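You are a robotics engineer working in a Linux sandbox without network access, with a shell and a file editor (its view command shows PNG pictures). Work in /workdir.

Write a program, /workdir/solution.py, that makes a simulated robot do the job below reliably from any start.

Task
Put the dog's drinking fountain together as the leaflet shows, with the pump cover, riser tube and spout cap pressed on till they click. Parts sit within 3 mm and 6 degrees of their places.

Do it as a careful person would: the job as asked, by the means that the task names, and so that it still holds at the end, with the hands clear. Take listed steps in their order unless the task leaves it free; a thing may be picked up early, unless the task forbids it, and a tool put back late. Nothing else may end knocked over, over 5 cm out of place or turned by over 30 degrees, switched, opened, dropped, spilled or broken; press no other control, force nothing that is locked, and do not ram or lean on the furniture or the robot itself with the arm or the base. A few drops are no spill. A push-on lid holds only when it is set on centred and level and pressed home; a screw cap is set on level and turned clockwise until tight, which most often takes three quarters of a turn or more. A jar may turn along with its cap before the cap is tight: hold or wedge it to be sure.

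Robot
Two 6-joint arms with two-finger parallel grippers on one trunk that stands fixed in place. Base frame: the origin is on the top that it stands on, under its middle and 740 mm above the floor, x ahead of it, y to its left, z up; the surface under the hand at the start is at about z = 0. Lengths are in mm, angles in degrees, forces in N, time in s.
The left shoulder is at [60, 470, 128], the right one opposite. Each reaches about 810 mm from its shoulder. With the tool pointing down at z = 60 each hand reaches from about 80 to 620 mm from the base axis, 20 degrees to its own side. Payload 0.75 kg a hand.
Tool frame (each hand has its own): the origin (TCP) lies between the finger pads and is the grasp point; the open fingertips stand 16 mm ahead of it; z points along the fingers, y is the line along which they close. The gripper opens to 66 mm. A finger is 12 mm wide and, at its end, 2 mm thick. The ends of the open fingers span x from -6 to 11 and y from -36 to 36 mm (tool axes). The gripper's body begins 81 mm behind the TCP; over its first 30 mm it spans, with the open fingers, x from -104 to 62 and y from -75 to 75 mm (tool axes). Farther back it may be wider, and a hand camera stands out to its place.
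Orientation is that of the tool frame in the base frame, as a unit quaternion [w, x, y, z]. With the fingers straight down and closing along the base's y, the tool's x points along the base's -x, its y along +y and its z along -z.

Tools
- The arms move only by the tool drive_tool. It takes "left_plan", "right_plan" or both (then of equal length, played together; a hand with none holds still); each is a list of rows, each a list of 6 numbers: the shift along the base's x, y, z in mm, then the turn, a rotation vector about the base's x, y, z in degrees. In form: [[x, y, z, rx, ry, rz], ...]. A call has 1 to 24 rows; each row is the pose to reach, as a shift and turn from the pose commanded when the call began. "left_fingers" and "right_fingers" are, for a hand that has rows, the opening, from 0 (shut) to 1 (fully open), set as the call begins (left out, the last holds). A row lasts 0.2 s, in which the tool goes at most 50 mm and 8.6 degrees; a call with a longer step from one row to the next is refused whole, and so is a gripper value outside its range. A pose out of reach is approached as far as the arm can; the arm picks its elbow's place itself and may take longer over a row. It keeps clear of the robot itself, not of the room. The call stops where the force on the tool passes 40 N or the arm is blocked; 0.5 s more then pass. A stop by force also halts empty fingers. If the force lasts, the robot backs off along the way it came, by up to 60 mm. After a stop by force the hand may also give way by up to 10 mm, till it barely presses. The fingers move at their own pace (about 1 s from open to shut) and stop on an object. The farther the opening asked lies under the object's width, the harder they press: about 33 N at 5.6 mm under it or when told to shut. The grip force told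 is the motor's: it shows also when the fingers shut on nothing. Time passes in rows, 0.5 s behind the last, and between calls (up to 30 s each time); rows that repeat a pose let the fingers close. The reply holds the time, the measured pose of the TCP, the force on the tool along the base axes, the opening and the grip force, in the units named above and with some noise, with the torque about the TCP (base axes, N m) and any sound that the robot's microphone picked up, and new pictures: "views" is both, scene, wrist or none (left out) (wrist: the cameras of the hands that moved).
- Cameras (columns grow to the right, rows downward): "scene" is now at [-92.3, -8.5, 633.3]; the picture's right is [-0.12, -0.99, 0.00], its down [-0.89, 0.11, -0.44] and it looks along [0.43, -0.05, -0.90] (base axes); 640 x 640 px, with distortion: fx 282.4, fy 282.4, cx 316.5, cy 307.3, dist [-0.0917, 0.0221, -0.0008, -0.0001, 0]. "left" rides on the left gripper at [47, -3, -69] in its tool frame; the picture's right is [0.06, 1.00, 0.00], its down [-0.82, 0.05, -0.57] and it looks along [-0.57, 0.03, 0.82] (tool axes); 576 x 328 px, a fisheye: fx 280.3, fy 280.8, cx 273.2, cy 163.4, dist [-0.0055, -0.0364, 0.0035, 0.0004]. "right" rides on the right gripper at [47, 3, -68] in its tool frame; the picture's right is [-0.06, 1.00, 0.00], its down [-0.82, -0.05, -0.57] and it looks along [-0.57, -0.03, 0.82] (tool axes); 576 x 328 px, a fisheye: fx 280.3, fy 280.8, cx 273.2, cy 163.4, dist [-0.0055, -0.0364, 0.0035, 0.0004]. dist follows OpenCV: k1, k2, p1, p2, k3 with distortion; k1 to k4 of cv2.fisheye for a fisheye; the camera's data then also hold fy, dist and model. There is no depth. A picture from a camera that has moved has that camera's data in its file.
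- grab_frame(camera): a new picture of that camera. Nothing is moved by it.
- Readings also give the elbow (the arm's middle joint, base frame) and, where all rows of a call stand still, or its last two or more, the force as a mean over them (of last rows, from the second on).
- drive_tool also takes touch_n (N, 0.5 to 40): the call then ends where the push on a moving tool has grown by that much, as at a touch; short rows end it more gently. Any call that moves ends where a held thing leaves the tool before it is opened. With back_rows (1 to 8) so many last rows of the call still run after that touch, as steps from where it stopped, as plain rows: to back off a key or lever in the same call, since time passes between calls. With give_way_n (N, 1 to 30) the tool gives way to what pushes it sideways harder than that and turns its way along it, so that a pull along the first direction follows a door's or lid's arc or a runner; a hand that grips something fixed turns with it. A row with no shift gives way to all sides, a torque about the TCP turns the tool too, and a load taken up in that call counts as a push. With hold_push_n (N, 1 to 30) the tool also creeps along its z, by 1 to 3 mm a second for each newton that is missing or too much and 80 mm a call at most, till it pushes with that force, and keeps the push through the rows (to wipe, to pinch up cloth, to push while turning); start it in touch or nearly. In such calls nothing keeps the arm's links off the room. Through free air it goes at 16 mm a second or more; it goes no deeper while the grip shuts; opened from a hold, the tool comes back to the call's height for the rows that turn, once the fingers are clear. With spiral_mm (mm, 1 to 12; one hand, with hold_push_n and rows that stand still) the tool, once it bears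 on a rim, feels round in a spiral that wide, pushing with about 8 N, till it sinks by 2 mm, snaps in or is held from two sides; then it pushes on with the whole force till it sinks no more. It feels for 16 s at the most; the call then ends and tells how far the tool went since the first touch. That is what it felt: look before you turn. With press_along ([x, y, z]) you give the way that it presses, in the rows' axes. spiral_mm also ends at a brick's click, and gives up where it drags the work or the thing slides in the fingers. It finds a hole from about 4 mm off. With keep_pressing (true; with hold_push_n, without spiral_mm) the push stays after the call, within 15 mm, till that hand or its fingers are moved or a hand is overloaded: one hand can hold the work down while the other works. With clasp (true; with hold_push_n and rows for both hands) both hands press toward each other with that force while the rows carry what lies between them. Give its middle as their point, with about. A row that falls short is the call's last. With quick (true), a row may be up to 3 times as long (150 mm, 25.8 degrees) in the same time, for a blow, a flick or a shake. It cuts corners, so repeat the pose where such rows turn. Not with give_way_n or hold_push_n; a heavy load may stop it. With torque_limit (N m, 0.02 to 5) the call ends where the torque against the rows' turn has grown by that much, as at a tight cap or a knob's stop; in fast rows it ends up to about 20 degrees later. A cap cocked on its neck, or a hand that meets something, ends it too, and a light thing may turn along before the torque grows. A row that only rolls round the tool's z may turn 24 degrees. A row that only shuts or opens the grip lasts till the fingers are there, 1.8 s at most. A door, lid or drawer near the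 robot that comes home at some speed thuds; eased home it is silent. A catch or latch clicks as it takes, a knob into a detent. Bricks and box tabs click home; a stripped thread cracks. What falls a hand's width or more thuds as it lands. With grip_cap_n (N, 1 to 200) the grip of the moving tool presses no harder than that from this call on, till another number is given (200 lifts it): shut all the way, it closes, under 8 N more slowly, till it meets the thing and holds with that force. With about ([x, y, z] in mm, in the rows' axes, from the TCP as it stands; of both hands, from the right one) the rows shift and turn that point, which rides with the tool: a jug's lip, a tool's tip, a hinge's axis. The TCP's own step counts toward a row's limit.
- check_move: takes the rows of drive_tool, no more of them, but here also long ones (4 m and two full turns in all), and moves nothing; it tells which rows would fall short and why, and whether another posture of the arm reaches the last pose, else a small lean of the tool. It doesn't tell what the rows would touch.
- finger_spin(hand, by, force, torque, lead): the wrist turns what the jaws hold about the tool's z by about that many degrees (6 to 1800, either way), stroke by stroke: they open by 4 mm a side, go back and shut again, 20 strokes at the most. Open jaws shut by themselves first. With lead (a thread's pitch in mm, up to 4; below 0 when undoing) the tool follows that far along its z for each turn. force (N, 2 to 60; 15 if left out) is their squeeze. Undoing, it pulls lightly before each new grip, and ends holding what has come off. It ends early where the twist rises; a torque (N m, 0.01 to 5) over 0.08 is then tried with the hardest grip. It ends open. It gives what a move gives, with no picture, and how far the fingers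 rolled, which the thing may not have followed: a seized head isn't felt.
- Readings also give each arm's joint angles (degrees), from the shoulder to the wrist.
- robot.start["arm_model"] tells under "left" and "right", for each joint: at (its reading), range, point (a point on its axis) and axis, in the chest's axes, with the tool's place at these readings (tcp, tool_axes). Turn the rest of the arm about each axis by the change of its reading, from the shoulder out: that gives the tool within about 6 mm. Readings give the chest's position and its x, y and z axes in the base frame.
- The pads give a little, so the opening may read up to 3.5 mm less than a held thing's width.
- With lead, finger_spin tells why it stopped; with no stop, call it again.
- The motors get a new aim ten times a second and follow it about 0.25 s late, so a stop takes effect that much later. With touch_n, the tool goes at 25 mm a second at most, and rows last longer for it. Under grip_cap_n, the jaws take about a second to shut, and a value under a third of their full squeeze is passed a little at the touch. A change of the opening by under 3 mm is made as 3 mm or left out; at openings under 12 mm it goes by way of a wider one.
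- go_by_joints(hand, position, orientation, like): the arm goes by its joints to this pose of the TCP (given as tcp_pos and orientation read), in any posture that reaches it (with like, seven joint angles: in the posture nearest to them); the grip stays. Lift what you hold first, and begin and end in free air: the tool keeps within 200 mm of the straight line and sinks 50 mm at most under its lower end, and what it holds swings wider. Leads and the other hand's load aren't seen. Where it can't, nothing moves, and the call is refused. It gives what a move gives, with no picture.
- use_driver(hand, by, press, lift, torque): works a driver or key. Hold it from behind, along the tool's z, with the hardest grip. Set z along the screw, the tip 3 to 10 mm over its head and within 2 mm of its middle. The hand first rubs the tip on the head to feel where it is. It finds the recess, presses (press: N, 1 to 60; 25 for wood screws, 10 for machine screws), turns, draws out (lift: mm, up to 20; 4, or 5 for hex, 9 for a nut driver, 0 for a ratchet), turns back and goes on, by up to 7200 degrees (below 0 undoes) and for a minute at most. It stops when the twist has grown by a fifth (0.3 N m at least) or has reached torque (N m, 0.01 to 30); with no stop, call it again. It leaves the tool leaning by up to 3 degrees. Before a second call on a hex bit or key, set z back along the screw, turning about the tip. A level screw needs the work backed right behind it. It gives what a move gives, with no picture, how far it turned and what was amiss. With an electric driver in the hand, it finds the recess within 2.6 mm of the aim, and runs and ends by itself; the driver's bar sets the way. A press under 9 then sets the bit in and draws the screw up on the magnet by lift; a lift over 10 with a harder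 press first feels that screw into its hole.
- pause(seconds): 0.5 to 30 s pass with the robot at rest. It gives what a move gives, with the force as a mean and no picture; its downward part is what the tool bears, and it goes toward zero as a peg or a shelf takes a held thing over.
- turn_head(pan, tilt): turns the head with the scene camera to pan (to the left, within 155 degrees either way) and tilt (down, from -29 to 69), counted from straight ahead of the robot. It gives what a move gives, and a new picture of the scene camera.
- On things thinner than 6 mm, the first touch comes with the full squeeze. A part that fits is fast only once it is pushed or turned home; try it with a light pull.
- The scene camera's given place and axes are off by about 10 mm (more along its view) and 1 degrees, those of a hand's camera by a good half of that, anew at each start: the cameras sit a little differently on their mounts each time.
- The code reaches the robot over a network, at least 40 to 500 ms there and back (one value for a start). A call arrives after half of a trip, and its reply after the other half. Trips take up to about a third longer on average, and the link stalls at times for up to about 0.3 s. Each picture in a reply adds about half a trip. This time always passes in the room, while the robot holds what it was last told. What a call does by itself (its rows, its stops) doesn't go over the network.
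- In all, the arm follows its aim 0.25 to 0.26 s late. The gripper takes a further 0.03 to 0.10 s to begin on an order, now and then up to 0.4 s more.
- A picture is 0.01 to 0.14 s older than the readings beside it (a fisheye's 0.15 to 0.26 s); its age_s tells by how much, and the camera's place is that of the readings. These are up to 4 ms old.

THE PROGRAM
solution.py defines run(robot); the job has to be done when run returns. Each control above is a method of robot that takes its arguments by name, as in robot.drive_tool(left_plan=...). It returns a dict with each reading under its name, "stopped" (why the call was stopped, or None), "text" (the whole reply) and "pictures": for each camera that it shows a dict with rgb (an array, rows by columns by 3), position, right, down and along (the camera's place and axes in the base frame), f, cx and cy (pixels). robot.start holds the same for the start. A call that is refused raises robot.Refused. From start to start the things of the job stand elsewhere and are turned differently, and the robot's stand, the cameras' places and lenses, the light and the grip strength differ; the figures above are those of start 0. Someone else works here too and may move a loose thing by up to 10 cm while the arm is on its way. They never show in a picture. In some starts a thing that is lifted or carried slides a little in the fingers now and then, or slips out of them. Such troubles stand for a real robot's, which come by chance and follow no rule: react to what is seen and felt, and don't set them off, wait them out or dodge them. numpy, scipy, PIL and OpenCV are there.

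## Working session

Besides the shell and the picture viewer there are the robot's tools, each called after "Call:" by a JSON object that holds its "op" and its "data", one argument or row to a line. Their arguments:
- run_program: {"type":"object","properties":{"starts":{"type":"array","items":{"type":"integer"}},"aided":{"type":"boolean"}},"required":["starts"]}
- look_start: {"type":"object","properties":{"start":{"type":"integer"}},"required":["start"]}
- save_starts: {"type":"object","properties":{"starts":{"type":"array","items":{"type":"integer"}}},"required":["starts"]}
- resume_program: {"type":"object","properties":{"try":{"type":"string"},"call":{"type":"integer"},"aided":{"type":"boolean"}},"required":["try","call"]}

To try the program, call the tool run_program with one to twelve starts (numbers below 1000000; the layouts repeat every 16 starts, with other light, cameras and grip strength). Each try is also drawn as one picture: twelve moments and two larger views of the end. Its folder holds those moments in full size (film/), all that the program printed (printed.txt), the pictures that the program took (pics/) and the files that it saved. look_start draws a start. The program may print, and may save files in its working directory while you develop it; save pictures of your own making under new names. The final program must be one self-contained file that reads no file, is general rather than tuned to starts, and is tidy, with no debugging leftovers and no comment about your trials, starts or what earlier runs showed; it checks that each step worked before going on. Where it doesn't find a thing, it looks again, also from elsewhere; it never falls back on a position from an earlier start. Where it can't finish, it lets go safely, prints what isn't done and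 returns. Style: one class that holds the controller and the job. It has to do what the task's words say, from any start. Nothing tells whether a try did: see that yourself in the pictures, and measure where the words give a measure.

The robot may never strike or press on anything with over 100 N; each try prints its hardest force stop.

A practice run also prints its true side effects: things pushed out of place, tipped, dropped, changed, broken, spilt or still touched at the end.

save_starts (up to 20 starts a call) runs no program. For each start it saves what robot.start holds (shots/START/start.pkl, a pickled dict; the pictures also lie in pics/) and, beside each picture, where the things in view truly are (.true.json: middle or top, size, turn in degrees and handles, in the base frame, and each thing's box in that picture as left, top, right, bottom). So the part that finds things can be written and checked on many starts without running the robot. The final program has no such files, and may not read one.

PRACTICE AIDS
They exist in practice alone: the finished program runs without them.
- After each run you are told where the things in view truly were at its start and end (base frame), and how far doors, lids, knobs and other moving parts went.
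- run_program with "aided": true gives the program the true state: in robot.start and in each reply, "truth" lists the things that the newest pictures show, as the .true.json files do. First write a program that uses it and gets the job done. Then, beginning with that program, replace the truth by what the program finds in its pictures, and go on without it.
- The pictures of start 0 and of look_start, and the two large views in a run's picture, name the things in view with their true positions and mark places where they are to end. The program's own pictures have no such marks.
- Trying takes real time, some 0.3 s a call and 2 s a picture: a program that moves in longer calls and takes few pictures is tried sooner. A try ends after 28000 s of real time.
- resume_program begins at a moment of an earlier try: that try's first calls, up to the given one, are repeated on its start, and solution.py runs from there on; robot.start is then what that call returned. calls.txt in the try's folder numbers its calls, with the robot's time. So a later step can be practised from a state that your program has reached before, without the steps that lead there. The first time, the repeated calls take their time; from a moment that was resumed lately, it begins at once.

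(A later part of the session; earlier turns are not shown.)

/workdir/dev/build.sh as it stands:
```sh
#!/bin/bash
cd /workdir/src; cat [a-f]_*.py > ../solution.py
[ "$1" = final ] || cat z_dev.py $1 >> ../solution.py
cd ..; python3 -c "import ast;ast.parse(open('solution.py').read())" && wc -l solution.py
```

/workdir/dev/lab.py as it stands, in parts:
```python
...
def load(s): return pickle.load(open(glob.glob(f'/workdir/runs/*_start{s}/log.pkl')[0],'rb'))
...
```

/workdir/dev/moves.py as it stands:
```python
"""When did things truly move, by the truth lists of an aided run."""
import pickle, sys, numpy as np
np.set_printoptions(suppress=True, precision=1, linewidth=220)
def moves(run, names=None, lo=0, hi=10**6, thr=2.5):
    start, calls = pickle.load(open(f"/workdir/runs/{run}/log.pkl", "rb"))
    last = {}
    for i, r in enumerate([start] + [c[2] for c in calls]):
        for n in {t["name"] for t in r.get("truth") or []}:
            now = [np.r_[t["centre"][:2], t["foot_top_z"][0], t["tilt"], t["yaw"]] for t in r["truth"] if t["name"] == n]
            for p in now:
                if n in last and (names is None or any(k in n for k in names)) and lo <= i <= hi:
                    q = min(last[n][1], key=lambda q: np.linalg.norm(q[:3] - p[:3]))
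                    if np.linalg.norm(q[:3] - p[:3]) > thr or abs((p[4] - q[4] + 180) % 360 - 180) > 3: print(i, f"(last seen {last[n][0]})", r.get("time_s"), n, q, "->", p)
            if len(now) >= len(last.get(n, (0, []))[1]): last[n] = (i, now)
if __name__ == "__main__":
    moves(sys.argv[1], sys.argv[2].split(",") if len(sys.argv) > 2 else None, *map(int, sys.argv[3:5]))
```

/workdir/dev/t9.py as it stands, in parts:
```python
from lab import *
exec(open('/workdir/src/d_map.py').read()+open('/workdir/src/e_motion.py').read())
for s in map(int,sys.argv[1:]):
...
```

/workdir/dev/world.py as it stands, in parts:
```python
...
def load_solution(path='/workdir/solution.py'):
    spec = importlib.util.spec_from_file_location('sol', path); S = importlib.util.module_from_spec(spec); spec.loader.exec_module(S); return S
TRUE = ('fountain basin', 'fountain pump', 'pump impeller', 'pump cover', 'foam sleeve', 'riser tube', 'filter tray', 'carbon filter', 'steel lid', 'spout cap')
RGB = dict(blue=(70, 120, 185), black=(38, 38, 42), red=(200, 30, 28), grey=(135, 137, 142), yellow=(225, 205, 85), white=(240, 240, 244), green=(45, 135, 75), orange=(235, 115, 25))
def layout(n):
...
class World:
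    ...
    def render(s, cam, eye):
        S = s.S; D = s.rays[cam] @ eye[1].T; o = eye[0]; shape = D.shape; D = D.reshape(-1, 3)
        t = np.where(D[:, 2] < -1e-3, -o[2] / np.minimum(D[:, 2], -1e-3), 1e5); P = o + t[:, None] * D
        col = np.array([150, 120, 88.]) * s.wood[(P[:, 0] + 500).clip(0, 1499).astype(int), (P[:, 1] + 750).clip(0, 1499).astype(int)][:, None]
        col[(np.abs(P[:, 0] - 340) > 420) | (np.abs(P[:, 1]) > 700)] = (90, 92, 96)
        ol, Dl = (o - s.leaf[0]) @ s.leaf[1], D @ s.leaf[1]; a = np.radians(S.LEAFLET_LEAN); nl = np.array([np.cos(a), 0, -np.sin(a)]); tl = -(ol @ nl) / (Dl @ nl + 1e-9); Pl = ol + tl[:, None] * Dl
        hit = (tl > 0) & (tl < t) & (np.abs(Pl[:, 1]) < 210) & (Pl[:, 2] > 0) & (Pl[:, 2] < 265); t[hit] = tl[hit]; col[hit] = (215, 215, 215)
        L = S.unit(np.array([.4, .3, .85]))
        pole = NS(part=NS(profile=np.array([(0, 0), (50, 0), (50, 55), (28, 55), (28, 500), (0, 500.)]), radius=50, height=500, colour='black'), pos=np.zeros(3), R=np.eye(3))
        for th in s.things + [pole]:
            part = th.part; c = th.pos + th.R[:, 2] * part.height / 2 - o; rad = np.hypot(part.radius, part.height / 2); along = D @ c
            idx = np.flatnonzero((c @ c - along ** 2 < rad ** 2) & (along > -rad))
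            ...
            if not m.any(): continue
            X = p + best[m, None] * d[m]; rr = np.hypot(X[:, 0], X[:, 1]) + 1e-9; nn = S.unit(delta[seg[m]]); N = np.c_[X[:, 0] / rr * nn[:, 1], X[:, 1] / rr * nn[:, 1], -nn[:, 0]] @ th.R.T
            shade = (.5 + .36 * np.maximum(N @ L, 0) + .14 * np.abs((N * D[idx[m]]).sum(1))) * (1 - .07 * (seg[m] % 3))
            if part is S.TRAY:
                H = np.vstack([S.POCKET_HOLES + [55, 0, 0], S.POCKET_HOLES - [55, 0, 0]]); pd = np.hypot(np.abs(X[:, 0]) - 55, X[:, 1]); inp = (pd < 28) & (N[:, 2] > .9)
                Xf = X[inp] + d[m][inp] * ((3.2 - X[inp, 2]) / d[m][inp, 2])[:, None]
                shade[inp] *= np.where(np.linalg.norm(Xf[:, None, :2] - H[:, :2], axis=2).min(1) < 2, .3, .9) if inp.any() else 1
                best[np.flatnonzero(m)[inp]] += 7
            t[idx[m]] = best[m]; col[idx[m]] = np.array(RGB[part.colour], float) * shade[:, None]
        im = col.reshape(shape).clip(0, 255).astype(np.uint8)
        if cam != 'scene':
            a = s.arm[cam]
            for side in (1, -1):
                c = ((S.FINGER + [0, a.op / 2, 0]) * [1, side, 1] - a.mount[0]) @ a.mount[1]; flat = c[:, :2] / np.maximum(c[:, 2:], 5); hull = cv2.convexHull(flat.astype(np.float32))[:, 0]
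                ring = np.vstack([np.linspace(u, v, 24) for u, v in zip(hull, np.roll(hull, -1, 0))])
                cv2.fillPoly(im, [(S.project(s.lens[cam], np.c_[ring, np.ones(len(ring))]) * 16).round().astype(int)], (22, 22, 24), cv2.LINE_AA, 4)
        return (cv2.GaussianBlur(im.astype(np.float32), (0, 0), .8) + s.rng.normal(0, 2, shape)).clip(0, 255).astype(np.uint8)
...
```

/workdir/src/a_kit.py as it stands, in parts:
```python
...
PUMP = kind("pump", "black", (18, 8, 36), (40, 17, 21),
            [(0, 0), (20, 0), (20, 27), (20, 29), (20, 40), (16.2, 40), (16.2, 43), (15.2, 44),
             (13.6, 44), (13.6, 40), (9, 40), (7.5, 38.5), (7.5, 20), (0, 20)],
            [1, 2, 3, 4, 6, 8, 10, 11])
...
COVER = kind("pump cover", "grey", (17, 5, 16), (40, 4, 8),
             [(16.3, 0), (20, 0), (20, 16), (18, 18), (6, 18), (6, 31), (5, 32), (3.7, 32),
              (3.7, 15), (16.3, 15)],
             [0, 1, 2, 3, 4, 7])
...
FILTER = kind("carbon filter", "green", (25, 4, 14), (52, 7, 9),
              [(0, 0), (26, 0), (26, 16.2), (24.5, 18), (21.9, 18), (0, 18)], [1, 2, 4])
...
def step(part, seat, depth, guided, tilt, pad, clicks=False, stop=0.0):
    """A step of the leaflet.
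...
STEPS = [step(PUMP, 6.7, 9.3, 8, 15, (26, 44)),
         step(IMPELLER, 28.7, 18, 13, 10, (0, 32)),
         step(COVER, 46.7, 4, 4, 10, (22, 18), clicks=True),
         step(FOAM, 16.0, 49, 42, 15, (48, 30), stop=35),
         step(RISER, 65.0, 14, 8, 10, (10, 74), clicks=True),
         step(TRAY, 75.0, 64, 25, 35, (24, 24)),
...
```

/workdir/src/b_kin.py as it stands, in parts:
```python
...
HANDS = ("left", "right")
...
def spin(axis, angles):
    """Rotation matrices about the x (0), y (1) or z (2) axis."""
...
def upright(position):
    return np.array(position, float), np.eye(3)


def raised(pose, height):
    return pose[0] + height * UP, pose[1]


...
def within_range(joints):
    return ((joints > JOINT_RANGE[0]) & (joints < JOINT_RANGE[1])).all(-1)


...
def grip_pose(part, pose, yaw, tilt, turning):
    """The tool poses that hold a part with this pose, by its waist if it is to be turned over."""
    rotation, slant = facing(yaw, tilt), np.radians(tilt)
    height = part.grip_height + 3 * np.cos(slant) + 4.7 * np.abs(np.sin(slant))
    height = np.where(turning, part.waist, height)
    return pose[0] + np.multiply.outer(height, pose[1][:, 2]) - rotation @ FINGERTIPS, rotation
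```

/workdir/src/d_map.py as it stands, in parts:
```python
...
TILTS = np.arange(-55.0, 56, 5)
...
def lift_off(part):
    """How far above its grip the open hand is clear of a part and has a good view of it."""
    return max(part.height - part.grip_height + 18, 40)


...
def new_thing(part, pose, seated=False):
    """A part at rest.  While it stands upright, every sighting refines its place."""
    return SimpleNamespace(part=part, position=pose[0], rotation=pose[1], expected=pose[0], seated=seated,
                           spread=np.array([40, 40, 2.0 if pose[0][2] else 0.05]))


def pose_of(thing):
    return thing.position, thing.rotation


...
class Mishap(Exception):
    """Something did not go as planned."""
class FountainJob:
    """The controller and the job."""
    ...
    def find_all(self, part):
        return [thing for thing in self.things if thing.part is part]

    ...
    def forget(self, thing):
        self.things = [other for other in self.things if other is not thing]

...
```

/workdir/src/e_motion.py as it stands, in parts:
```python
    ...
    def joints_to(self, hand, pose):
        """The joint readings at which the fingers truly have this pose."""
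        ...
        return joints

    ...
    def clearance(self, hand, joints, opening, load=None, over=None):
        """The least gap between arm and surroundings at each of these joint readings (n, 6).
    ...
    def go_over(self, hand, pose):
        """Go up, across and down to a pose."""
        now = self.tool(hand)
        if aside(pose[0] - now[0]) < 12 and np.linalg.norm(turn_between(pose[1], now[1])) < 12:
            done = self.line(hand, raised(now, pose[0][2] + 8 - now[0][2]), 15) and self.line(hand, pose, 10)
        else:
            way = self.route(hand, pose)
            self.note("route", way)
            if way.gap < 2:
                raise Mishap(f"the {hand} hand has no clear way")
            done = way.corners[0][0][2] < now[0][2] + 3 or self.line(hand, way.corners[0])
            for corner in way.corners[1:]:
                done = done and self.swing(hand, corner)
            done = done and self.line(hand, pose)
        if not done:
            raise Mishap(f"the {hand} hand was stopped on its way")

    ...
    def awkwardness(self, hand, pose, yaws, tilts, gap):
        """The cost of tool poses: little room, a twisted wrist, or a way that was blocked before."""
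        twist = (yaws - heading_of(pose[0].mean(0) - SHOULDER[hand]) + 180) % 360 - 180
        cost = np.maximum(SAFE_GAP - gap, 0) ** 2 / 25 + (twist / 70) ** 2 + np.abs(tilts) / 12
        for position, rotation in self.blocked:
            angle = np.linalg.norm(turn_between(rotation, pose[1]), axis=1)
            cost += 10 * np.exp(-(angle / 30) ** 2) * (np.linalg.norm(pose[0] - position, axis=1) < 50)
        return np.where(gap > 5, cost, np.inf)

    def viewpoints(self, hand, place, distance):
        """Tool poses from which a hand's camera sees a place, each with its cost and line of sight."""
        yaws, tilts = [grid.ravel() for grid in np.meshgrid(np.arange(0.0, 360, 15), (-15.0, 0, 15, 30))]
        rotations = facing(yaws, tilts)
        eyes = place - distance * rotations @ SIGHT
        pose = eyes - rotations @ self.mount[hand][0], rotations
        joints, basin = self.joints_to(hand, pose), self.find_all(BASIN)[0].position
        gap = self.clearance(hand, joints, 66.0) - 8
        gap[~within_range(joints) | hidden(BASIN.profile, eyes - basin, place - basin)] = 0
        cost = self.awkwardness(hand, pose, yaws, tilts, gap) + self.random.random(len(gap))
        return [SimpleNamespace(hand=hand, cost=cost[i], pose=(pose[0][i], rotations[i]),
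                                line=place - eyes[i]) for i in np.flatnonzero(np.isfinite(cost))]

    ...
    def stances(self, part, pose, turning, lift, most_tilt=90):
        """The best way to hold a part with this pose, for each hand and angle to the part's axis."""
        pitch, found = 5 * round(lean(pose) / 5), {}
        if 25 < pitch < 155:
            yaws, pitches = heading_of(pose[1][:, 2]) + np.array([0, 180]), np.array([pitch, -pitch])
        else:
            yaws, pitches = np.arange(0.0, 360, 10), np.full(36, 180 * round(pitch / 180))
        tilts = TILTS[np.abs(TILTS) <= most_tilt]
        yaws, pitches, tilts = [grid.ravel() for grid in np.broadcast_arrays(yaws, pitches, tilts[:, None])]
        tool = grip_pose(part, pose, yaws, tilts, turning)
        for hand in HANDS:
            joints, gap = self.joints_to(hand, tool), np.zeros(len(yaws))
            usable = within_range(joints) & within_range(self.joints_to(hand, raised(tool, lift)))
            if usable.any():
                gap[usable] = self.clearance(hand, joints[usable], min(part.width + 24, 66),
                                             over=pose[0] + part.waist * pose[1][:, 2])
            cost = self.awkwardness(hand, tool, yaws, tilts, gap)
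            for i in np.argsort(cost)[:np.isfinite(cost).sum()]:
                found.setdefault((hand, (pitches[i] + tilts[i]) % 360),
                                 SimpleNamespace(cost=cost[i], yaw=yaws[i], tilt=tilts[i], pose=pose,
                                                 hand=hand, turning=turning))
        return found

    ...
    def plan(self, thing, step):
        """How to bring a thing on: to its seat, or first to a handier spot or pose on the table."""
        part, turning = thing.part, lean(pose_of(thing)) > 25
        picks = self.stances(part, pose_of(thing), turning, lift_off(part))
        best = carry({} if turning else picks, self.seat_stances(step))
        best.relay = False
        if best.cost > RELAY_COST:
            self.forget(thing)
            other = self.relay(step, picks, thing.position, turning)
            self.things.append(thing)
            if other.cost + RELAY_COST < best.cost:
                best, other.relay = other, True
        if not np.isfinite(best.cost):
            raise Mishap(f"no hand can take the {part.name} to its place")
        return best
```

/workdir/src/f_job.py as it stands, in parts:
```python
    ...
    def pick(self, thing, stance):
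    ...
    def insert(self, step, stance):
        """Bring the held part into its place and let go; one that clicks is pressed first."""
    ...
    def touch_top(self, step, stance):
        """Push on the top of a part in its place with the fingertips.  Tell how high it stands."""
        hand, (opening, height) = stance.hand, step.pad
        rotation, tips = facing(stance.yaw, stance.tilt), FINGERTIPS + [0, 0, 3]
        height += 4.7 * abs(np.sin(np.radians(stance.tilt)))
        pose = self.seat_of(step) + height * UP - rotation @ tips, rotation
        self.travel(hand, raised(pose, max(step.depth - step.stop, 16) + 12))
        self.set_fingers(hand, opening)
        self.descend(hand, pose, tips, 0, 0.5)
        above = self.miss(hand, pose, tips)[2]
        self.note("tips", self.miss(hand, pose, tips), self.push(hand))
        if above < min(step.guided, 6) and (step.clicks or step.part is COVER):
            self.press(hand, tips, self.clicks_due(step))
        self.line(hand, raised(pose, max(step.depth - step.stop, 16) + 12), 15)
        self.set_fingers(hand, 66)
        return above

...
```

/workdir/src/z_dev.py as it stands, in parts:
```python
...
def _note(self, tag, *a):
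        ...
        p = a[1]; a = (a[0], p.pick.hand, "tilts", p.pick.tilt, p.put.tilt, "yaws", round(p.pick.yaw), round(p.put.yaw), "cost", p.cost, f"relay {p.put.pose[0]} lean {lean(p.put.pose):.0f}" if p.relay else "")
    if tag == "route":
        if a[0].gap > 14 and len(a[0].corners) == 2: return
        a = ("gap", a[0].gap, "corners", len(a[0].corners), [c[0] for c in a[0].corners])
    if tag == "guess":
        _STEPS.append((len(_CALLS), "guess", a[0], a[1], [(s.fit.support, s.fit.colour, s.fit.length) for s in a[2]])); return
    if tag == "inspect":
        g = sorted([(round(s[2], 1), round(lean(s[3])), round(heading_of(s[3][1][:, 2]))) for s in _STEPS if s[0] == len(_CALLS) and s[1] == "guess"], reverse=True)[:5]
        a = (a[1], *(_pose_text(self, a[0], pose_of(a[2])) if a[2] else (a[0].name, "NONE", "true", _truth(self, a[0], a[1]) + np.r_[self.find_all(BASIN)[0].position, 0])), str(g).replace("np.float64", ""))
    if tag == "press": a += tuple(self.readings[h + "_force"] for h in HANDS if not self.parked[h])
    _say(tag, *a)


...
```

```bash
cd /workdir && python3 - <<'E'
s=open('dev/world.py').read()
s=s.replace("np.array([150, 120, 88.])","np.array([125, 100, 73.])").replace("grey=(135, 137, 142)","grey=(125, 127, 132)")
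s=s.replace("col[idx[m]] = np.array(RGB[part.colour], float) * shade[:, None]","col[idx[m]] = np.array(RGB[part.colour], float) * shade[:, None]\n            if part is S.IMPELLER: col[idx[m][X[:, 2] < 17.9]] = 55 * shade[X[:, 2] < 17.9, None]")
open('dev/world.py','w').write(s)
E
cat > dev/t12.py <<'E'
"""Plans for all layouts from the truth."""
import sys,time; sys.path.insert(0,'/workdir/dev')
import os; os.chdir('/tmp'); os.environ['OMP_NUM_THREADS'] = os.environ['OPENBLAS_NUM_THREADS'] = '1'
from world import *
S=load_solution(); globals().update({k:v for k,v in vars(S).items() if not k.startswith('_')}); S.FountainJob.note=lambda *a:None
def make(n):
    w=World(S,n); job=FountainJob(w); job.things=[new_thing(t.part,upright(t.pos)) for t in w.things]; job.leaflet=w.leaf; return w,job
if __name__=='__main__':
  for n in map(int,sys.argv[1:]):
    w,job=make(n); out=f'{n}: '; t0=time.time(); k=0
    for st in STEPS:
        th=[t for t in job.find_all(st.part) if not t.seated][0]
        if st.part is FILTER: job.pocket=spin(2,n*40+180*k)[:,0]*55; k+=1
        out+=' | '+st.part.name[-4:]
        for _ in range(3):
            try: p=job.plan(th,st)
            except Mishap: out+=' NONE'; job.forget(th); break
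            job.forget(th); out+=f" {p.pick.hand[0].upper()}{p.pick.tilt:.0f}"+(f"(c{p.cost:.0f})" if p.cost>3 else '')
            th=new_thing(st.part,p.put.pose,not p.relay); job.things.append(th)
            if not p.relay: break
    print(out,round(time.time()-t0),flush=True)
E
(python3 dev/t12.py 0 1 2 3 4 5 6 7 & python3 dev/t12.py 8 9 10 11 12 13 14 15; wait) | sort -n; grep -n "def clearance" -A42 /tmp/src_013/e_motion.py; grep -n "def stances" -A30 /tmp/src_013/e_motion.py
```

```text
0:  | pump NONE | ller L5 | over R-10(c4) | eeve L0 | tube R0 | tray L5 | lter R0 | lter R-10(c7) |  lid R0 |  cap L5 2
1:  | pump L10(c4) | ller R-10(c12) | over L10 | eeve L10(c3) | tube R5 | tray L15 | lter R5 | lter R15(c5) |  lid R0 |  cap L0 R0 3
2:  | pump R5 | ller L40(c7) R0 | over L0 R0 | eeve L15 R0 | tube R0 | tray L30(c5) | lter R10(c7) | lter R0 |  lid R0 |  cap R10 4
3:  | pump R5 | ller L10 | over L10 | eeve L10(c3) | tube R0 | tray L15 | lter R0 | lter R0(c5) |  lid R0 |  cap L0 R0 2
4:  | pump R5 | ller L0 R0 | over L20(c3) R0 | eeve L0 R0 | tube R0 | tray L20(c3) | lter L15(c6) | lter R0 |  lid R0 |  cap L0 R0 5
5:  | pump R5(c6) | ller R0 | over L0 R0 | eeve L25(c10) R0 | tube R0 | tray L20(c3) | lter R0 | lter R0 |  lid R0 |  cap L0 R0 4
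6:  | pump R5 | ller L5 R0 | over L15(c3) R0 | eeve L15 R0 | tube R0 | tray L20(c3) | lter R-5 | lter R0 |  lid R0 |  cap L0 R0 4
7:  | pump L10(c3) R0 | ller L5 R0 | over L10 | eeve R5(c11) | tube R0 | tray L15 | lter R0 | lter R-5(c5) |  lid R0 |  cap L0 R0 4
8:  | pump R5(c3) | ller L10 | over L10(c7) | eeve L10(c3) | tube R0 | tray L15 | lter R-10(c6) | lter R0 |  lid R0 |  cap L0 R0 3
9:  | pump R5 | ller L5 R0 | over L0 R0 | eeve R5 | tube R10 | tray L25(c4) | lter R5(c4) | lter R15(c8) |  lid R0 |  cap L0 R0 5
10:  | pump L5 | ller R10 | over L0 | eeve L10(c6) | tube R0 | tray L5 | lter R0 | lter R-5 |  lid R0 |  cap L5 2
11:  | pump L5 | ller L0 | over R10(c5) | eeve L5 | tube R0 | tray L0 | lter R0 | lter R0 |  lid R0 |  cap L0 1
12:  | pump L0 R5 | ller L0 R0 | over R0 | eeve L0 R0 | tube R0 | tray L20(c3) | lter R0 | lter R0 |  lid R0 |  cap L-15(c3) R0 4
13:  | pump L10(c4) | ller L10 | over L10 | eeve L10(c3) | tube R0 | tray L15 | lter L-5 | lter R20(c15) R0 |  lid R0 |  cap L-5 R0 3
14:  | pump R5 | ller R5 | over L30(c5) R0 | eeve R0 | tube R5 | tray L25(c4) | lter R5 | lter R0 |  lid R0 |  cap L0 R0 3
15:  | pump R10(c8) | ller L5 R-10 | over R10(c14) | eeve L15(c8) | tube R0 | tray L20(c3) | lter R10(c5) | lter R0(c4) |  lid R0 |  cap R0 5
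156:    def clearance(self, hand, joints, opening, load=None, over=None):
157-        """The least gap between arm and surroundings at each of these joint readings (n, 6).
158-
159-        Things that stand under the place `over` are left out, except for the basin's wall.
160-        """
161-        position, rotation = true_tool_pose(hand, joints, self.errors[hand])
162-        points = hand_points(opening)
163-        if load is not None:
164-            rim = spin(2, np.arange(0, 360, 15))[:, :, 0] * load.part.radius
165-            points = np.vstack([points, np.vstack([rim, rim / 2]) @ load.pose[1].T + load.pose[0]])
166-        points = position[:, None] + points @ rotation.swapaxes(1, 2)
167-        wrist = position - HAND * rotation[..., 2]
168-        elbow = SHOULDER[hand] + UPPER_ARM * (
169-            spin(2, joints[:, 0]) @ spin(1, joints[:, 1] + ELBOW_KINK - 90))[..., 0]
170-        forearm = wrist[:, None] + (elbow - wrist)[:, None] * np.linspace(0.15, 1, 6)[:, None]
171-        bulk = np.r_[np.zeros(points.shape[1]), np.full(6, 42.0)]
172-        points = np.concatenate([points, forearm], 1)
173-        rings = [(x, y, -1e3, radius + 5, top) for x, y, radius, top in COLUMNS]
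174-        for thing in self.things:
175-            x, y, z = thing.position
176-            if thing.part is BASIN:
177-                rings += [(x, y, 99, BASIN.radius, BASIN.height), (x, y, 88, BASIN.radius, 75)]
178-            elif over is None or np.hypot(x - over[0], y - over[1]) > thing.part.radius:
179-                rings.append((x, y, -1e3, thing.part.radius, z + thing.part.height))
180-        gap = np.full(points.shape[:2], np.inf) if self.leaflet is None else self.leaflet_distance(points) - 8
181-        for x, y, inner, outer, top in rings:
182-            radius = np.hypot(points[..., 0] - x, points[..., 1] - y)
183-            aside, above = np.maximum(radius - outer, inner - radius), points[..., 2] - top
184-            gap = np.minimum(gap, np.where((aside > 0) & (above > 0), np.hypot(aside, above),
185-                                           np.maximum(aside, above)))
186-        return (gap - bulk).min(1)
187-
188-    def route(self, hand, start, goal, opening, load):
189-        """The lowest way from above one pose to above another: its clearance and its corners."""
190-        def gaps(origins, ends):
191-            path = np.linspace(origins, ends, 28, axis=-2)
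192-            return self.clearance(hand, path.reshape(-1, 6), opening, load).reshape(-1, 28).min(1)
193-
194-        best = -np.inf, None
195-        for height in np.arange(85.0 + (16.0 if load is None else load.pose[0][2]), 290, 15):
196-            corners = [self.highest(hand, pose, height) for pose in (start, goal)]
197-            first, last = [self.joints_to(hand, pose) for pose in corners]
198-            gap = gaps(first, last)[0]
250:    def stances(self, hand, part, place, lift):
251-        """For each tilt of TILTS, the cost of the best way to hold a part at a place, and its yaw."""
252-        turns, tilts = [grid.ravel() for grid in np.meshgrid(np.arange(-160.0, 161, 10), TILTS)]
253-        yaws = bearing(hand, place) + turns
254-        pose = grip_pose(part, place, yaws, tilts)
255-        joints = self.joints_to(hand, pose)
256-        usable = within_range(joints) & within_range(self.joints_to(hand, raised(pose, lift)))
257-        gap = np.full(len(yaws), -1.0)
258-        if usable.any():
259-            gap[usable] = self.clearance(hand, joints[usable], min(part.width + 24, 66), over=place)
260-        cost = np.where(gap > 5, np.maximum(22 - gap, 0) ** 2 / 25 + (turns / 70) ** 2, np.inf)
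261-        cost = cost.reshape(len(TILTS), -1)
262-        return cost.min(1), yaws.reshape(cost.shape)[np.arange(len(TILTS)), cost.argmin(1)]
263-
264-    def carry_plan(self, part, source, target, hands, most_tilt, lift):
265-        """The cheapest way to take a part from one place to another in one hand."""
266-        best = SimpleNamespace(cost=np.inf)
267-        for hand in hands:
268-            pick_cost, pick_yaw = self.stances(hand, part, source, lift_off(part))
269-            put_cost, put_yaw = self.stances(hand, part, target, lift)
270-            cost = np.where(np.abs(TILTS) <= most_tilt, pick_cost + put_cost + np.abs(TILTS) / 6, np.inf)
271-            i = cost.argmin()
272-            if cost[i] < best.cost:
273-                best = SimpleNamespace(cost=cost[i], hand=hand, tilt=TILTS[i], pick_yaw=pick_yaw[i],
274-                                       put_yaw=put_yaw[i], target=target, relay=False)
275-        return best
276-
277-    def plan(self, thing, step, seat):
278-        """How to bring a thing to its seat: directly, or first to a handier spot on the table."""
279-        part = thing.part
280-        lift = max(BASIN.height - step.seat, step.depth) + 14
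```

```bash
cd /workdir && cat > /tmp/q.py <<'E'
import sys; sys.path.insert(0,'/workdir/dev')
from t12 import *
w,job=make(0)
for t in job.things: print(t.part.name,t.position)
th=job.find_all(PUMP)[0]; part=PUMP
yaws,tilts=[g.ravel() for g in np.meshgrid(np.arange(0,360,5.),TILTS)]
tool=grip_pose(part,pose_of(th),yaws,tilts,False)
for h in HANDS:
    j=job.joints_to(h,tool); ok=within_range(j)&within_range(job.joints_to(h,raised(tool,lift_off(part))))
    gap=job.clearance(h,j,64,over=th.position)
    for i in np.argsort(-np.where(ok,gap,-99))[:8]: print(h,yaws[i],tilts[i],gap[i].round(1),j[i].round())
    print('ignoring range'); 
    for i in np.argsort(-gap)[:5]: print(h,yaws[i],tilts[i],gap[i].round(1),j[i].round())
E
python3 /tmp/q.py; head -12 runs/013_start0/mylog.txt | cut -c1-200
```

```text
basin [284. -31.   0.]
pump [ 84. -21.   0.]
impeller [110. 133.   0.]
foam sleeve [449. 109.   0.]
filter tray [491. 326.   0.]
carbon filter [  48. -130.    0.]
carbon filter [450. -84.   0.]
steel lid [ 286. -429.    0.]
pump cover [ 358. -187.    0.]
riser tube [ 421. -206.    0.]
spout cap [111. 199.   0.]
left 175.0 30.0 6.3 [-76.  40.  72. -29.  80. 117.]
left 180.0 30.0 4.8 [-75.  38.  75. -30.  77. 114.]
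left 170.0 30.0 4.7 [-76.  42.  69. -27.  83. 121.]
left 180.0 35.0 3.8 [-74.  40.  74. -34.  79. 117.]
left 175.0 35.0 3.8 [-74.  42.  71. -33.  83. 120.]
left 335.0 -15.0 3.6 [-82.  39.  69. -13.  80. -53.]
left 165.0 30.0 3.6 [-76.  43.  66. -26.  87. 124.]
left 170.0 35.0 2.1 [-74.  44.  67. -31.  87. 122.]
ignoring range
left 175.0 30.0 6.3 [-76.  40.  72. -29.  80. 117.]
left 180.0 30.0 4.8 [-75.  38.  75. -30.  77. 114.]
left 170.0 30.0 4.7 [-76.  42.  69. -27.  83. 121.]
left 180.0 35.0 3.8 [-74.  40.  74. -34.  79. 117.]
left 175.0 35.0 3.8 [-74.  42.  71. -33.  83. 120.]
right 175.0 30.0 6.3 [  74.   29.   91.   32.   69. -115.]
right 180.0 30.0 4.8 [  74.   31.   88.   30.   72. -118.]
right 170.0 30.0 4.7 [  74.   28.   94.   33.   66. -112.]
right 180.0 35.0 3.8 [  72.   33.   88.   34.   75. -121.]
right 175.0 35.0 3.8 [  72.   31.   91.   36.   72. -119.]
right 335.0 -15.0 3.6 [80. 23. 97. 17. 57. 95.]
right 165.0 30.0 3.6 [  74.   27.   96.   34.   63. -109.]
right 125.0 35.0 3.3 [ 75.  16. 116.  51.  34. -89.]
ignoring range
right 175.0 30.0 6.3 [  74.   29.   91.   32.   69. -115.]
right 180.0 30.0 4.8 [  74.   31.   88.   30.   72. -118.]
right 170.0 30.0 4.7 [  74.   28.   94.   33.   66. -112.]
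right 180.0 35.0 3.8 [  72.   33.   88.   34.   75. -121.]
right 175.0 35.0 3.8 [  72.   31.   91.   36.   72. -119.]
[30] state 30
[30] plan pump right tilt 30.0 yaws 177 76 cost 20.92 relay [ 120. -224.    0.]
[40] grip [ 5.3  2.3 15.3] 39.0
[48] load sup 0.74 chi 7.72  [0.8 0.1 1.2] [-0.8  0.2]
[58] plan pump right tilt 5.0 yaws 76 63 cost 1.07 
[73] grip [-0.4 -0.  -0.8] 39.0
[83] aimed [ 0.1 -0.2  9.1] true [30.  33.   7.3  4. ] Fz 7.4 true-est [30.  33.2 -1.3]
[88] down [2.3 4.  4.8] true [32.  36.  -0.7 14. ] Fz 17.1
[90] down [2.5 3.8 4.6] true [32.  36.   0.3 13. ] Fz 17.5
[91] down [2.9 3.6 4.5] true [32.  36.   0.3 13. ] Fz 17.4
[92] rests [3.  3.8 4.6] true [33.  36.  -0.7 13. ] Fz 7.0
[95] placed pump [0. 0. 0.] true [34.  35.  -0.7 12. ]
```

View /workdir/start0/pics/000_scene.png

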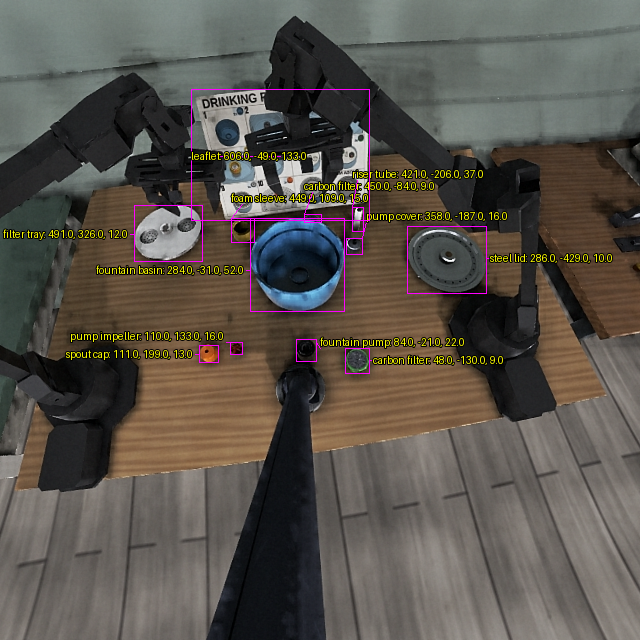

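```bash
cd /workdir && cat > /tmp/q.py <<'E'
import sys; sys.path.insert(0,'/workdir/dev')
from t12 import *
w,job=make(0)
th=job.find_all(PUMP)[0]; part=PUMP
for gh in (17,22,26,29):
  PUMP.grip_height=gh
  yaws,tilts=[g.ravel() for g in np.meshgrid(np.arange(0,360,5.),np.arange(-55,56,2.5))]
  tool=grip_pose(part,pose_of(th),yaws,tilts,False)
  for h in HANDS[1:]:
    j=job.joints_to(h,tool); ok=within_range(j)&within_range(job.joints_to(h,raised(tool,lift_off(part))))
    gap=job.clearance(h,j,64,over=th.position)
    for i in np.argsort(-np.where(ok,gap,-99))[:5]: print(gh,h,yaws[i],tilts[i],gap[i].round(1),j[i].round(), [job.clearance(h,job.joints_to(h,raised((tool[0][i],tool[1][i]),z))[None],64,over=th.position)[0].round(1) for z in (10,20,40,80)])
E
python3 /tmp/q.py | sed 's/np.float64//g'; python3 dev/moves.py 013_start0 basin,pump 0 60; python3 - <<'E'
import pickle,numpy as np
np.set_printoptions(suppress=True,precision=1)
st,C=pickle.load(open('/workdir/runs/013_start0/log.pkl','rb'))
for i in range(29,43):
    n,k,r=C[i]; print(i+1,len(k.get('right_plan',[])),r['right_tcp_pos'],r['right_force'],r['right_opening'],r['stopped'],list(r.get('pictures') or []))
E
```

```text
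17 right 175.0 30.0 6.3 [  74.   29.   91.   32.   69. -115.] [(6.3), (6.3), (6.3), (7.5)]
17 right 180.0 32.5 5.0 [  73.   32.   88.   32.   74. -120.] [(5.0), (5.0), (5.0), (10.6)]
17 right 175.0 32.5 5.0 [  73.   30.   91.   34.   70. -117.] [(5.0), (5.0), (5.0), (13.2)]
17 right 180.0 30.0 4.8 [  74.   31.   88.   30.   72. -118.] [(4.8), (4.8), (4.8), (4.8)]
17 right 170.0 30.0 4.7 [  74.   28.   94.   33.   66. -112.] [(4.7), (4.7), (4.7), (6.6)]
22 right 175.0 30.0 6.3 [  74.   29.   91.   32.   70. -115.] [(6.3), (6.3), (6.3), (7.5)]
22 right 180.0 32.5 5.0 [  73.   31.   88.   32.   74. -120.] [(5.0), (5.0), (5.0), (10.6)]
22 right 175.0 32.5 5.0 [  73.   30.   91.   34.   71. -117.] [(5.0), (5.0), (5.0), (13.2)]
22 right 180.0 30.0 4.8 [  74.   30.   88.   30.   73. -118.] [(4.8), (4.8), (4.8), (4.8)]
22 right 170.0 30.0 4.7 [  74.   27.   93.   33.   67. -112.] [(4.7), (4.7), (4.7), (6.6)]
26 right 175.0 30.0 6.3 [  74.   29.   91.   31.   70. -115.] [(6.3), (6.3), (6.3), (7.5)]
26 right 180.0 32.5 5.0 [  73.   31.   88.   32.   75. -119.] [(5.0), (5.0), (5.0), (10.6)]
26 right 175.0 32.5 5.0 [  73.   29.   90.   34.   71. -116.] [(5.0), (5.0), (5.0), (13.2)]
26 right 180.0 30.0 4.8 [  74.   30.   88.   30.   73. -118.] [(4.8), (4.8), (4.8), (4.8)]
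26 right 170.0 30.0 4.7 [  74.   27.   93.   33.   67. -111.] [(4.7), (4.7), (4.7), (6.6)]
29 right 305.0 -20.0 6.4 [ 80.  17. 107.  20.  44. 122.] [(6.7), (6.7), (13.9), (13.9)]
29 right 175.0 30.0 6.3 [  74.   28.   90.   31.   71. -114.] [(6.3), (6.3), (7.2), (7.5)]
29 right 310.0 -20.0 6.1 [ 80.  17. 106.  22.  46. 116.] [(9.5), (9.5), (13.6), (13.6)]
29 right 180.0 32.5 5.0 [  73.   31.   87.   32.   75. -119.] [(5.0), (5.0), (5.0), (10.6)]
29 right 175.0 32.5 5.0 [  73.   29.   90.   34.   72. -116.] [(5.0), (5.0), (5.0), (13.2)]
33 (last seen 32) 80.5 fountain basin [284. -31.   0.   0. -93.] -> [ 260.  -58.   -1.    2. -122.]
34 (last seen 33) 81.4 fountain basin [ 260.  -58.   -1.    2. -122.] -> [ 254.  -63.   -1.    1. -112.]
41 (last seen 40) 89.6 fountain pump [ 84. -19.   0.   0. -88.] -> [ 80. -19.  14.   1. -88.]
43 (last seen 42) 94.1 fountain pump [ 80. -19.  14.   1. -88.] -> [ 82. -13. 180.   0. -88.]
44 (last seen 43) 96.9 fountain pump [ 82. -13. 180.   0. -88.] -> [  82. -140.  226.   10. -124.]
45 (last seen 44) 101.1 fountain pump [  82. -140.  226.   10. -124.] -> [ 116. -229.  182.    1.  175.]
47 (last seen 46) 104.3 fountain pump [ 117. -231.  181.    1.  173.] -> [ 117. -233.   24.    1.  173.]
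49 (last seen 48) 105.9 fountain pump [ 117. -233.   24.    1.  173.] -> [ 118. -233.   18.    1.  173.]
50 (last seen 49) 106.8 fountain pump [ 118. -233.   18.    1.  173.] -> [ 118. -232.   14.    1.  173.]
51 (last seen 50) 107.6 fountain pump [ 118. -232.   14.    1.  173.] -> [ 118. -233.    9.    1.  173.]
52 (last seen 51) 108.4 fountain pump [ 118. -233.    9.    1.  173.] -> [ 118. -232.    5.    1.  173.]
53 (last seen 52) 109.2 fountain pump [ 118. -232.    5.    1.  173.] -> [ 118. -233.    1.    1.  173.]
54 (last seen 53) 110.0 fountain pump [ 118. -233.    1.    1.  173.] -> [ 118. -230.    0.    0.  173.]
30 0 [246.6, -468.5, 220.6] [4.7, -0.5, 5.4] 66.0 None ['scene']
31 2 [245.7, -468.8, 219.4] [1.7, 0.0, 0.4] 66.0 None []
32 18 [279.8, -219.0, 182.2] [-6.5, -5.6, -1.8] 66.0 None []
33 16 [86.0, -20.5, 96.5] [-1.8, -3.9, 3.1] 66.0 None []
34 2 [87.2, -21.0, 72.5] [0.8, 1.7, 4.9] 66.0 None []
35 1 [87.2, -21.0, 72.3] [-0.1, 1.3, 3.6] 66.0 None ['right']
36 3 [87.7, -18.8, 54.4] [1.8, 0.1, 6.1] 66.0 None []
37 1 [87.9, -19.8, 49.0] [2.5, 3.7, 10.5] 66.0 None []
38 1 [88.2, -18.2, 48.8] [3.8, 0.5, 16.9] 66.0 None []
39 1 [88.2, -18.1, 48.8] [3.9, 1.6, 16.7] 66.0 None ['right']
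40 5 [88.0, -17.9, 49.0] [-0.5, -8.1, 15.8] 39.0 None []
41 5 [85.0, -17.1, 62.6] [0.5, 1.3, -8.0] 39.0 None []
42 1 [85.0, -17.0, 62.9] [-0.2, 1.3, -6.1] 39.0 None ['right']
43 9 [87.1, -11.1, 228.8] [-3.6, -13.9, -6.7] 39.0 None []
```

```bash
cd /workdir && python3 - <<'E'
import re
def sub(f,a,b,n=1):
    s=open(f).read(); assert s.count(a)>=1,(f,a); open(f,'w').write(s.replace(a,b) if n==0 else s.replace(a,b,n))
sub('src/e_motion.py','return np.where(gap > 5, cost, np.inf)','return np.where(gap > 0, cost, np.inf)')
sub('src/e_motion.py','yaws, pitches = np.arange(0.0, 360, 10), np.full(36, 180 * round(pitch / 180))','yaws, pitches = np.arange(0.0, 360, 5), 180 * round(pitch / 180)')
sub('src/e_motion.py','if way.gap < 2:','if way.gap < -3:')
sub('src/e_motion.py','gap = self.clearance(hand, joints, 66.0) - 8','gap = self.clearance(hand, joints, 66.0) - 12')
sub('src/e_motion.py','''        if not np.isfinite(best.cost):
            raise Mishap(f"no hand''','''        if not np.isfinite(best.cost):
            self.forget(thing)
            raise Mishap(f"no hand''')
sub('src/f_job.py',' and (step.clicks or step.part is COVER):',' and step.clicks:')
E
dev/build.sh; (python3 dev/play.py 3 0 & python3 dev/play.py 0 0; wait); cut -c1-200 /tmp/play/0_0/mylog.txt | head -120
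```

```text
1862 solution.py
3_0: calls 1358 wall 246 unfitted ['filter tray', 'carbon filter', 'carbon filter', 'steel lid', 'riser tube', 'spout cap'] unused []
  
  r tube: no hand can take the riser tube to its place. | Trouble with the riser tube: the riser tube is nowhere to be seen. | Trouble with the riser tube: no hand can take the riser tube to its place. | Trouble with the riser tube: the riser tube is nowhere to be seen. | Trouble with the riser tube: no hand can take the riser tube to its place. | Trouble with the riser tube: the riser tube is nowhere to be seen. | Trouble with the riser tube: no hand can take the riser tube to its place. | Trouble with the riser tube: the riser tube is nowhere to be seen. | Giving up: the riser tube could not be fitted. | Not fitted: riser tube, filter tray, carbon filter, carbon filter, steel lid, spout cap.
0_0: calls 1276 wall 268 unfitted ['filter tray', 'carbon filter', 'carbon filter', 'steel lid', 'riser tube', 'spout cap'] unused []
  
  the riser tube: the riser tube is nowhere to be seen. | Trouble with the riser tube: no hand can take the riser tube to its place. | Trouble with the riser tube: the riser tube is nowhere to be seen. | Trouble with the riser tube: the riser tube is nowhere to be seen. | Trouble with the riser tube: the riser tube is nowhere to be seen. | Trouble with the riser tube: no hand can take the riser tube to its place. | Trouble with the riser tube: the riser tube is nowhere to be seen. | Trouble with the riser tube: no hand can take the riser tube to its place. | Giving up: the riser tube could not be fitted. | Not fitted: riser tube, filter tray, carbon filter, carbon filter, steel lid, spout cap.
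[29] state 29 pump
[29] plan pump right tilts 30.0 30.0 yaws 175 110 cost 18.52 relay [ -24. -240.    0.] lean 0
[30] route gap 5.51 corners 3 [array([ 243.5, -473.3,  230. ]), array([ 299.5, -117.7,  188.8]), array([ 86.3, -25.3, 230. ])]
[47] grip [ 0.9 -0.1  0. ] 38.7
[49] route gap 5.29 corners 3 [array([ 85.6, -27.1, 230. ]), array([190.6, -99.5, 254.3]), array([ -22.6, -243.6,  230. ])]
[67] plan pump right tilts 5.0 5.0 yaws 110 65 cost 1.08 
[83] grip [0.1 0.1 0.5] 38.7
[85] route gap 37.18 corners 3 [array([ -25.4, -236.4,  230. ]), array([ 117.7, -132.9,  255.4]), array([282.9, -33.7, 230. ])]
[98] aimed [-0.1 -0.  12.5] true [ 0.1 -0.  12.2  0.4] Fz 1.1 true-est [ 0.2 -0.  -0.3]
[102] down [0.  0.5 0.2] true [ 0.2  0.3 -0.1  0.4] Fz 13.4
[102] rests [0.  0.5 0.2] true [ 0.2  0.3 -0.1  0.4] Fz 13.4
[106] placed pump [-0.4 -0.5 -0.1] lean 0.03 sup 0.61 col 1.0 true [-0.3 -0.5  0.   0. ]
[106] state 106 impeller
[106] plan impeller left tilts 5.0 5.0 yaws 280 295 cost 0.83 
[113] observe impeller 0.8 [-0.1  1.7  4.3]
[123] grip [0.3 0.4 0.6] 21.7
[139] aimed [-0.   0.  20.9] true [-0.3  0.7 20.2  0.2] Fz 2.7 true-est [-0.2  0.7 -0.7]
[144] down [-0.1  0.   0.7] true [-0.3  0.7 -0.   0.3] Fz 9.2
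[144] rests [-0.1  0.   0.7] true [-0.3  0.7 -0.   0.3] Fz 9.2
[148] placed impeller [-0.3  1.5  5.3] lean 2.53 sup 0.79 col 1.0 true [0.5 0.6 0.  0. ]
[159] tips [ 0.1 -0.2 -0.6] 1.8
[162] placed impeller [-0.1  1.4  5.8] lean 3.4 sup 0.8 col 1.0 true [0.5 0.6 0.  0. ]
[162] state 162 pump cover
[162] plan pump cover right tilts -10.0 -10.0 yaws 335 65 cost 3.8 
[181] grip [-1.1 -0.5  0.5] 38.7
[196] aimed [-0.3  0.1  7.3] true [-0.2 -0.   7.4  0.3] Fz 3.0 true-est [ 0.1 -0.2  0.1]
[200] down [0.  0.7 1.6] true [-0.   0.4  1.6  0.4] Fz 12.2
[201] press 8.0 [ 0.6  1.2 -0. ] [ 0.3 -0.1  0. ] [0, 0, np.float64(11.6)]
[202] press 12.0 [-0.1 -0.1  0. ] [ 0.3 -0.2  0. ] [0, 0, np.float64(14.5)]
[203]   !! drive_tool {'heard': 'snap'}
[203] press 16.0 [-0.6 -0.1 -1.8] [ 0.2 -0.1  0.1] [0, 0, np.float64(17.1)]
[204] rests [-0.6  0.6 -0.2] true [-0.6  0.2 -0.2  0.5] Fz 7.5
[208] placed pump cover [-0.4  0.4  0.2] lean 0.2 sup 0.9 col 1.0 true [-0.3  0.4  0.   0. ]
[208] state 208 foam sleeve
[208] plan foam sleeve left tilts 5.0 5.0 yaws 320 295 cost 0.86 
[226] grip [-0.   0.   0.5] 55.5
[241] aimed [-0.1 -0.1 51.4] true [-0.1 -0.  51.5  0.1] Fz 2.0 true-est [ 0.1 -0.   0.1]
[245] down [-0.2  0.1 35.7] true [-0.2  0.1 35.7  0.3] Fz 2.1
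[245] rests [-0.2  0.1 35.7] true [-0.2  0.1 35.7  0.3] Fz 2.1
[249] placed foam sleeve [-0.8 -0.1  0. ] lean 0.19 sup 0.89 col 1.0 true [-0.8 -0.1  0.   0. ]
[249] state 249 riser tube
[249] plan riser tube right tilts 0.0 0.0 yaws 35 65 cost 0.0 
[257] observe riser tube UNSEEN
[257] MISHAP the riser tube is not where it was
[262] trace scene None [0. 0. 0.]
[274] inspect [ 419.8 -210.2    0. ] riser tube NONE true [ 419.3 -209.7   -0.     0. ] []
[282] inspect [ 592. -268.    0.] riser tube NONE true [ 419.3 -209.7   -0.     0. ] []
[331] inspect [ 704. -296.    0.] riser tube NONE true [ 419.3 -209.7   -0.     0. ] []
[341] inspect [496. 144.   0.] riser tube NONE true [ 419.3 -209.7   -0.     0. ] []
[349] inspect [282.3 -34.7   5.7] riser tube NONE true [ 419.3 -209.7   -0.     0. ] []
[349] MISHAP the riser tube is nowhere to be seen
[355] trace scene None [0. 0. 0.]
[362] route gap 14.92 corners 3 [array([ 250., -470.,  230.]), array([ 652.7, -476.1,  150.7]), array([ 665.3, -340.1,  152.4])]
[367] inspect [ 688. -292.    0.] riser tube NONE true [ 419.3 -209.7   -0.     0. ] []
[421] inspect [496. 144.   0.] riser tube NONE true [ 419.3 -209.7   -0.     0. ] []
[431] inspect [282.3 -34.7   5.7] riser tube NONE true [ 419.3 -209.7   -0.     0. ] []
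[431] MISHAP the riser tube is nowhere to be seen
[437] trace scene None [0. 0. 0.]
[447] inspect [ 688. -292.    0.] riser tube NONE true [ 419.3 -209.7   -0.     0. ] []
[501] inspect [496. 144.   0.] riser tube NONE true [ 419.3 -209.7   -0.     0. ] []
[510] inspect [282.3 -34.7   5.7] riser tube NONE true [ 419.3 -209.7   -0.     0. ] []
[510] MISHAP the riser tube is nowhere to be seen
[516] trace scene None [0. 0. 0.]
[526] inspect [ 688. -292.    0.] riser tube NONE true [ 419.3 -209.8   -0.     0. ] []
[580] inspect [496. 144.   0.] riser tube NONE true [ 419.3 -209.8   -0.     0. ] []
[590] inspect [282.3 -34.8   5.7] riser tube NONE true [ 419.3 -209.8   -0.     0. ] []
[590] MISHAP the riser tube is nowhere to be seen
[596] trace scene None [0. 0. 0.]
[608] inspect [ 688. -292.    0.] riser tube NONE true [ 419.3 -209.8   -0.     0. ] []
[662] inspect [496. 144.   0.] riser tube NONE true [ 419.3 -209.8   -0.     0. ] []
[671] inspect [282.3 -34.8   5.7] riser tube NONE true [ 419.3 -209.8   -0.     0. ] []
[671] MISHAP the riser tube is nowhere to be seen
[676] trace scene None [0. 0. 0.]
[686] inspect [ 688. -292.    0.] riser tube NONE true [ 419.3 -209.8   -0.     0. ] []
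[740] inspect [496. 144.   0.] riser tube NONE true [ 419.3 -209.8   -0.     0. ] []
[750] inspect [282.3 -34.8   5.7] riser tube NONE true [ 419.3 -209.8   -0.     0. ] []
[750] MISHAP the riser tube is nowhere to be seen
[756] trace scene None [0. 0. 0.]
[766] inspect [ 688. -292.    0.] riser tube NONE true [ 419.3 -209.8   -0.     0. ] []
[819] inspect [496. 144.   0.] riser tube mid [506.2 118.4  22.6] lean 77.1 head -93.56 true [ 419.3 -209.8   -0.     0. ] [((5.6), 90, -90), ((5.6), 74, -90), ((5.3), 90, 90), ((4.0), 74, 90)]
[819] MISHAP no hand can take the riser tube to its place
[824] trace scene None [0. 0. 0.]
[834] inspect [ 688. -292.    0.] riser tube NONE true [ 419.3 -209.8   -0.     0. ] []
[888] inspect [496. 144.   0.] riser tube NONE true [ 419.3 -209.8   -0.     0. ] []
[897] inspect [282.3 -34.8   5.7] riser tube NONE true [ 419.3 -209.8   -0.     0. ] []
[897] MISHAP the riser tube is nowhere to be seen
[902] trace scene None [0. 0. 0.]
[914] inspect [ 688. -292.    0.] riser tube NONE true [ 419.3 -209.8   -0.     0. ] []
[968] inspect [496. 144.   0.] riser tube NONE true [ 419.3 -209.8   -0.     0. ] []
[977] inspect [282.3 -34.8   5.7] riser tube NONE true [ 419.3 -209.8   -0.     0. ] []
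[977] MISHAP the riser tube is nowhere to be seen
[983] trace scene None [0. 0. 0.]
[993] inspect [ 688. -292.    0.] riser tube NONE true [ 419.3 -209.8   -0.     0. ] []
[1047] inspect [496. 144.   0.] riser tube NONE true [ 419.3 -209.8   -0.     0. ] []
[1056] inspect [282.3 -34.8   5.7] riser tube NONE true [ 419.3 -209.8   -0.     0. ] []
[1056] MISHAP the riser tube is nowhere to be seen
[1062] trace scene None [0. 0. 0.]
[1072] inspect [ 688. -292.    0.] riser tube NONE true [ 419.3 -209.8   -0.     0. ] []
[1125] inspect [496. 144.   0.] riser tube mid [533.4 145.6  27.5] lean 63.13 head -2.11 true [ 419.3 -209.8   -0.     0. ] [((7.6), 74, 0), ((5.7), 90, -90)]
[1125] MISHAP no hand can take the riser tube to its place
[1130] trace scene None [0. 0. 0.]
[1140] inspect [ 688. -292.    0.] riser tube NONE true [ 419.3 -209.8   -0.     0. ] []
[1194] inspect [496. 144.   0.] riser tube NONE true [ 419.3 -209.8   -0.     0. ] []
[1204] inspect [282.3 -34.8   5.7] riser tube NONE true [ 419.3 -209.8   -0.     0. ] []
[1204] MISHAP the riser tube is nowhere to be seen
[1210] trace scene None [0. 0. 0.]
[1220] inspect [ 688. -292.    0.] riser tube NONE true [ 419.3 -209.8   -0.     0. ] []
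[1273] inspect [496. 144.   0.] riser tube mid [533.3 145.6  27.7] lean 62.98 head -2.09 true [ 419.3 -209.8   -0.     0. ] [((7.5), 74, 0), ((4.8), 74, 90)]
[1273] MISHAP no hand can take the riser tube to its place
[1276] cpu 264.13 time 2260.5
```

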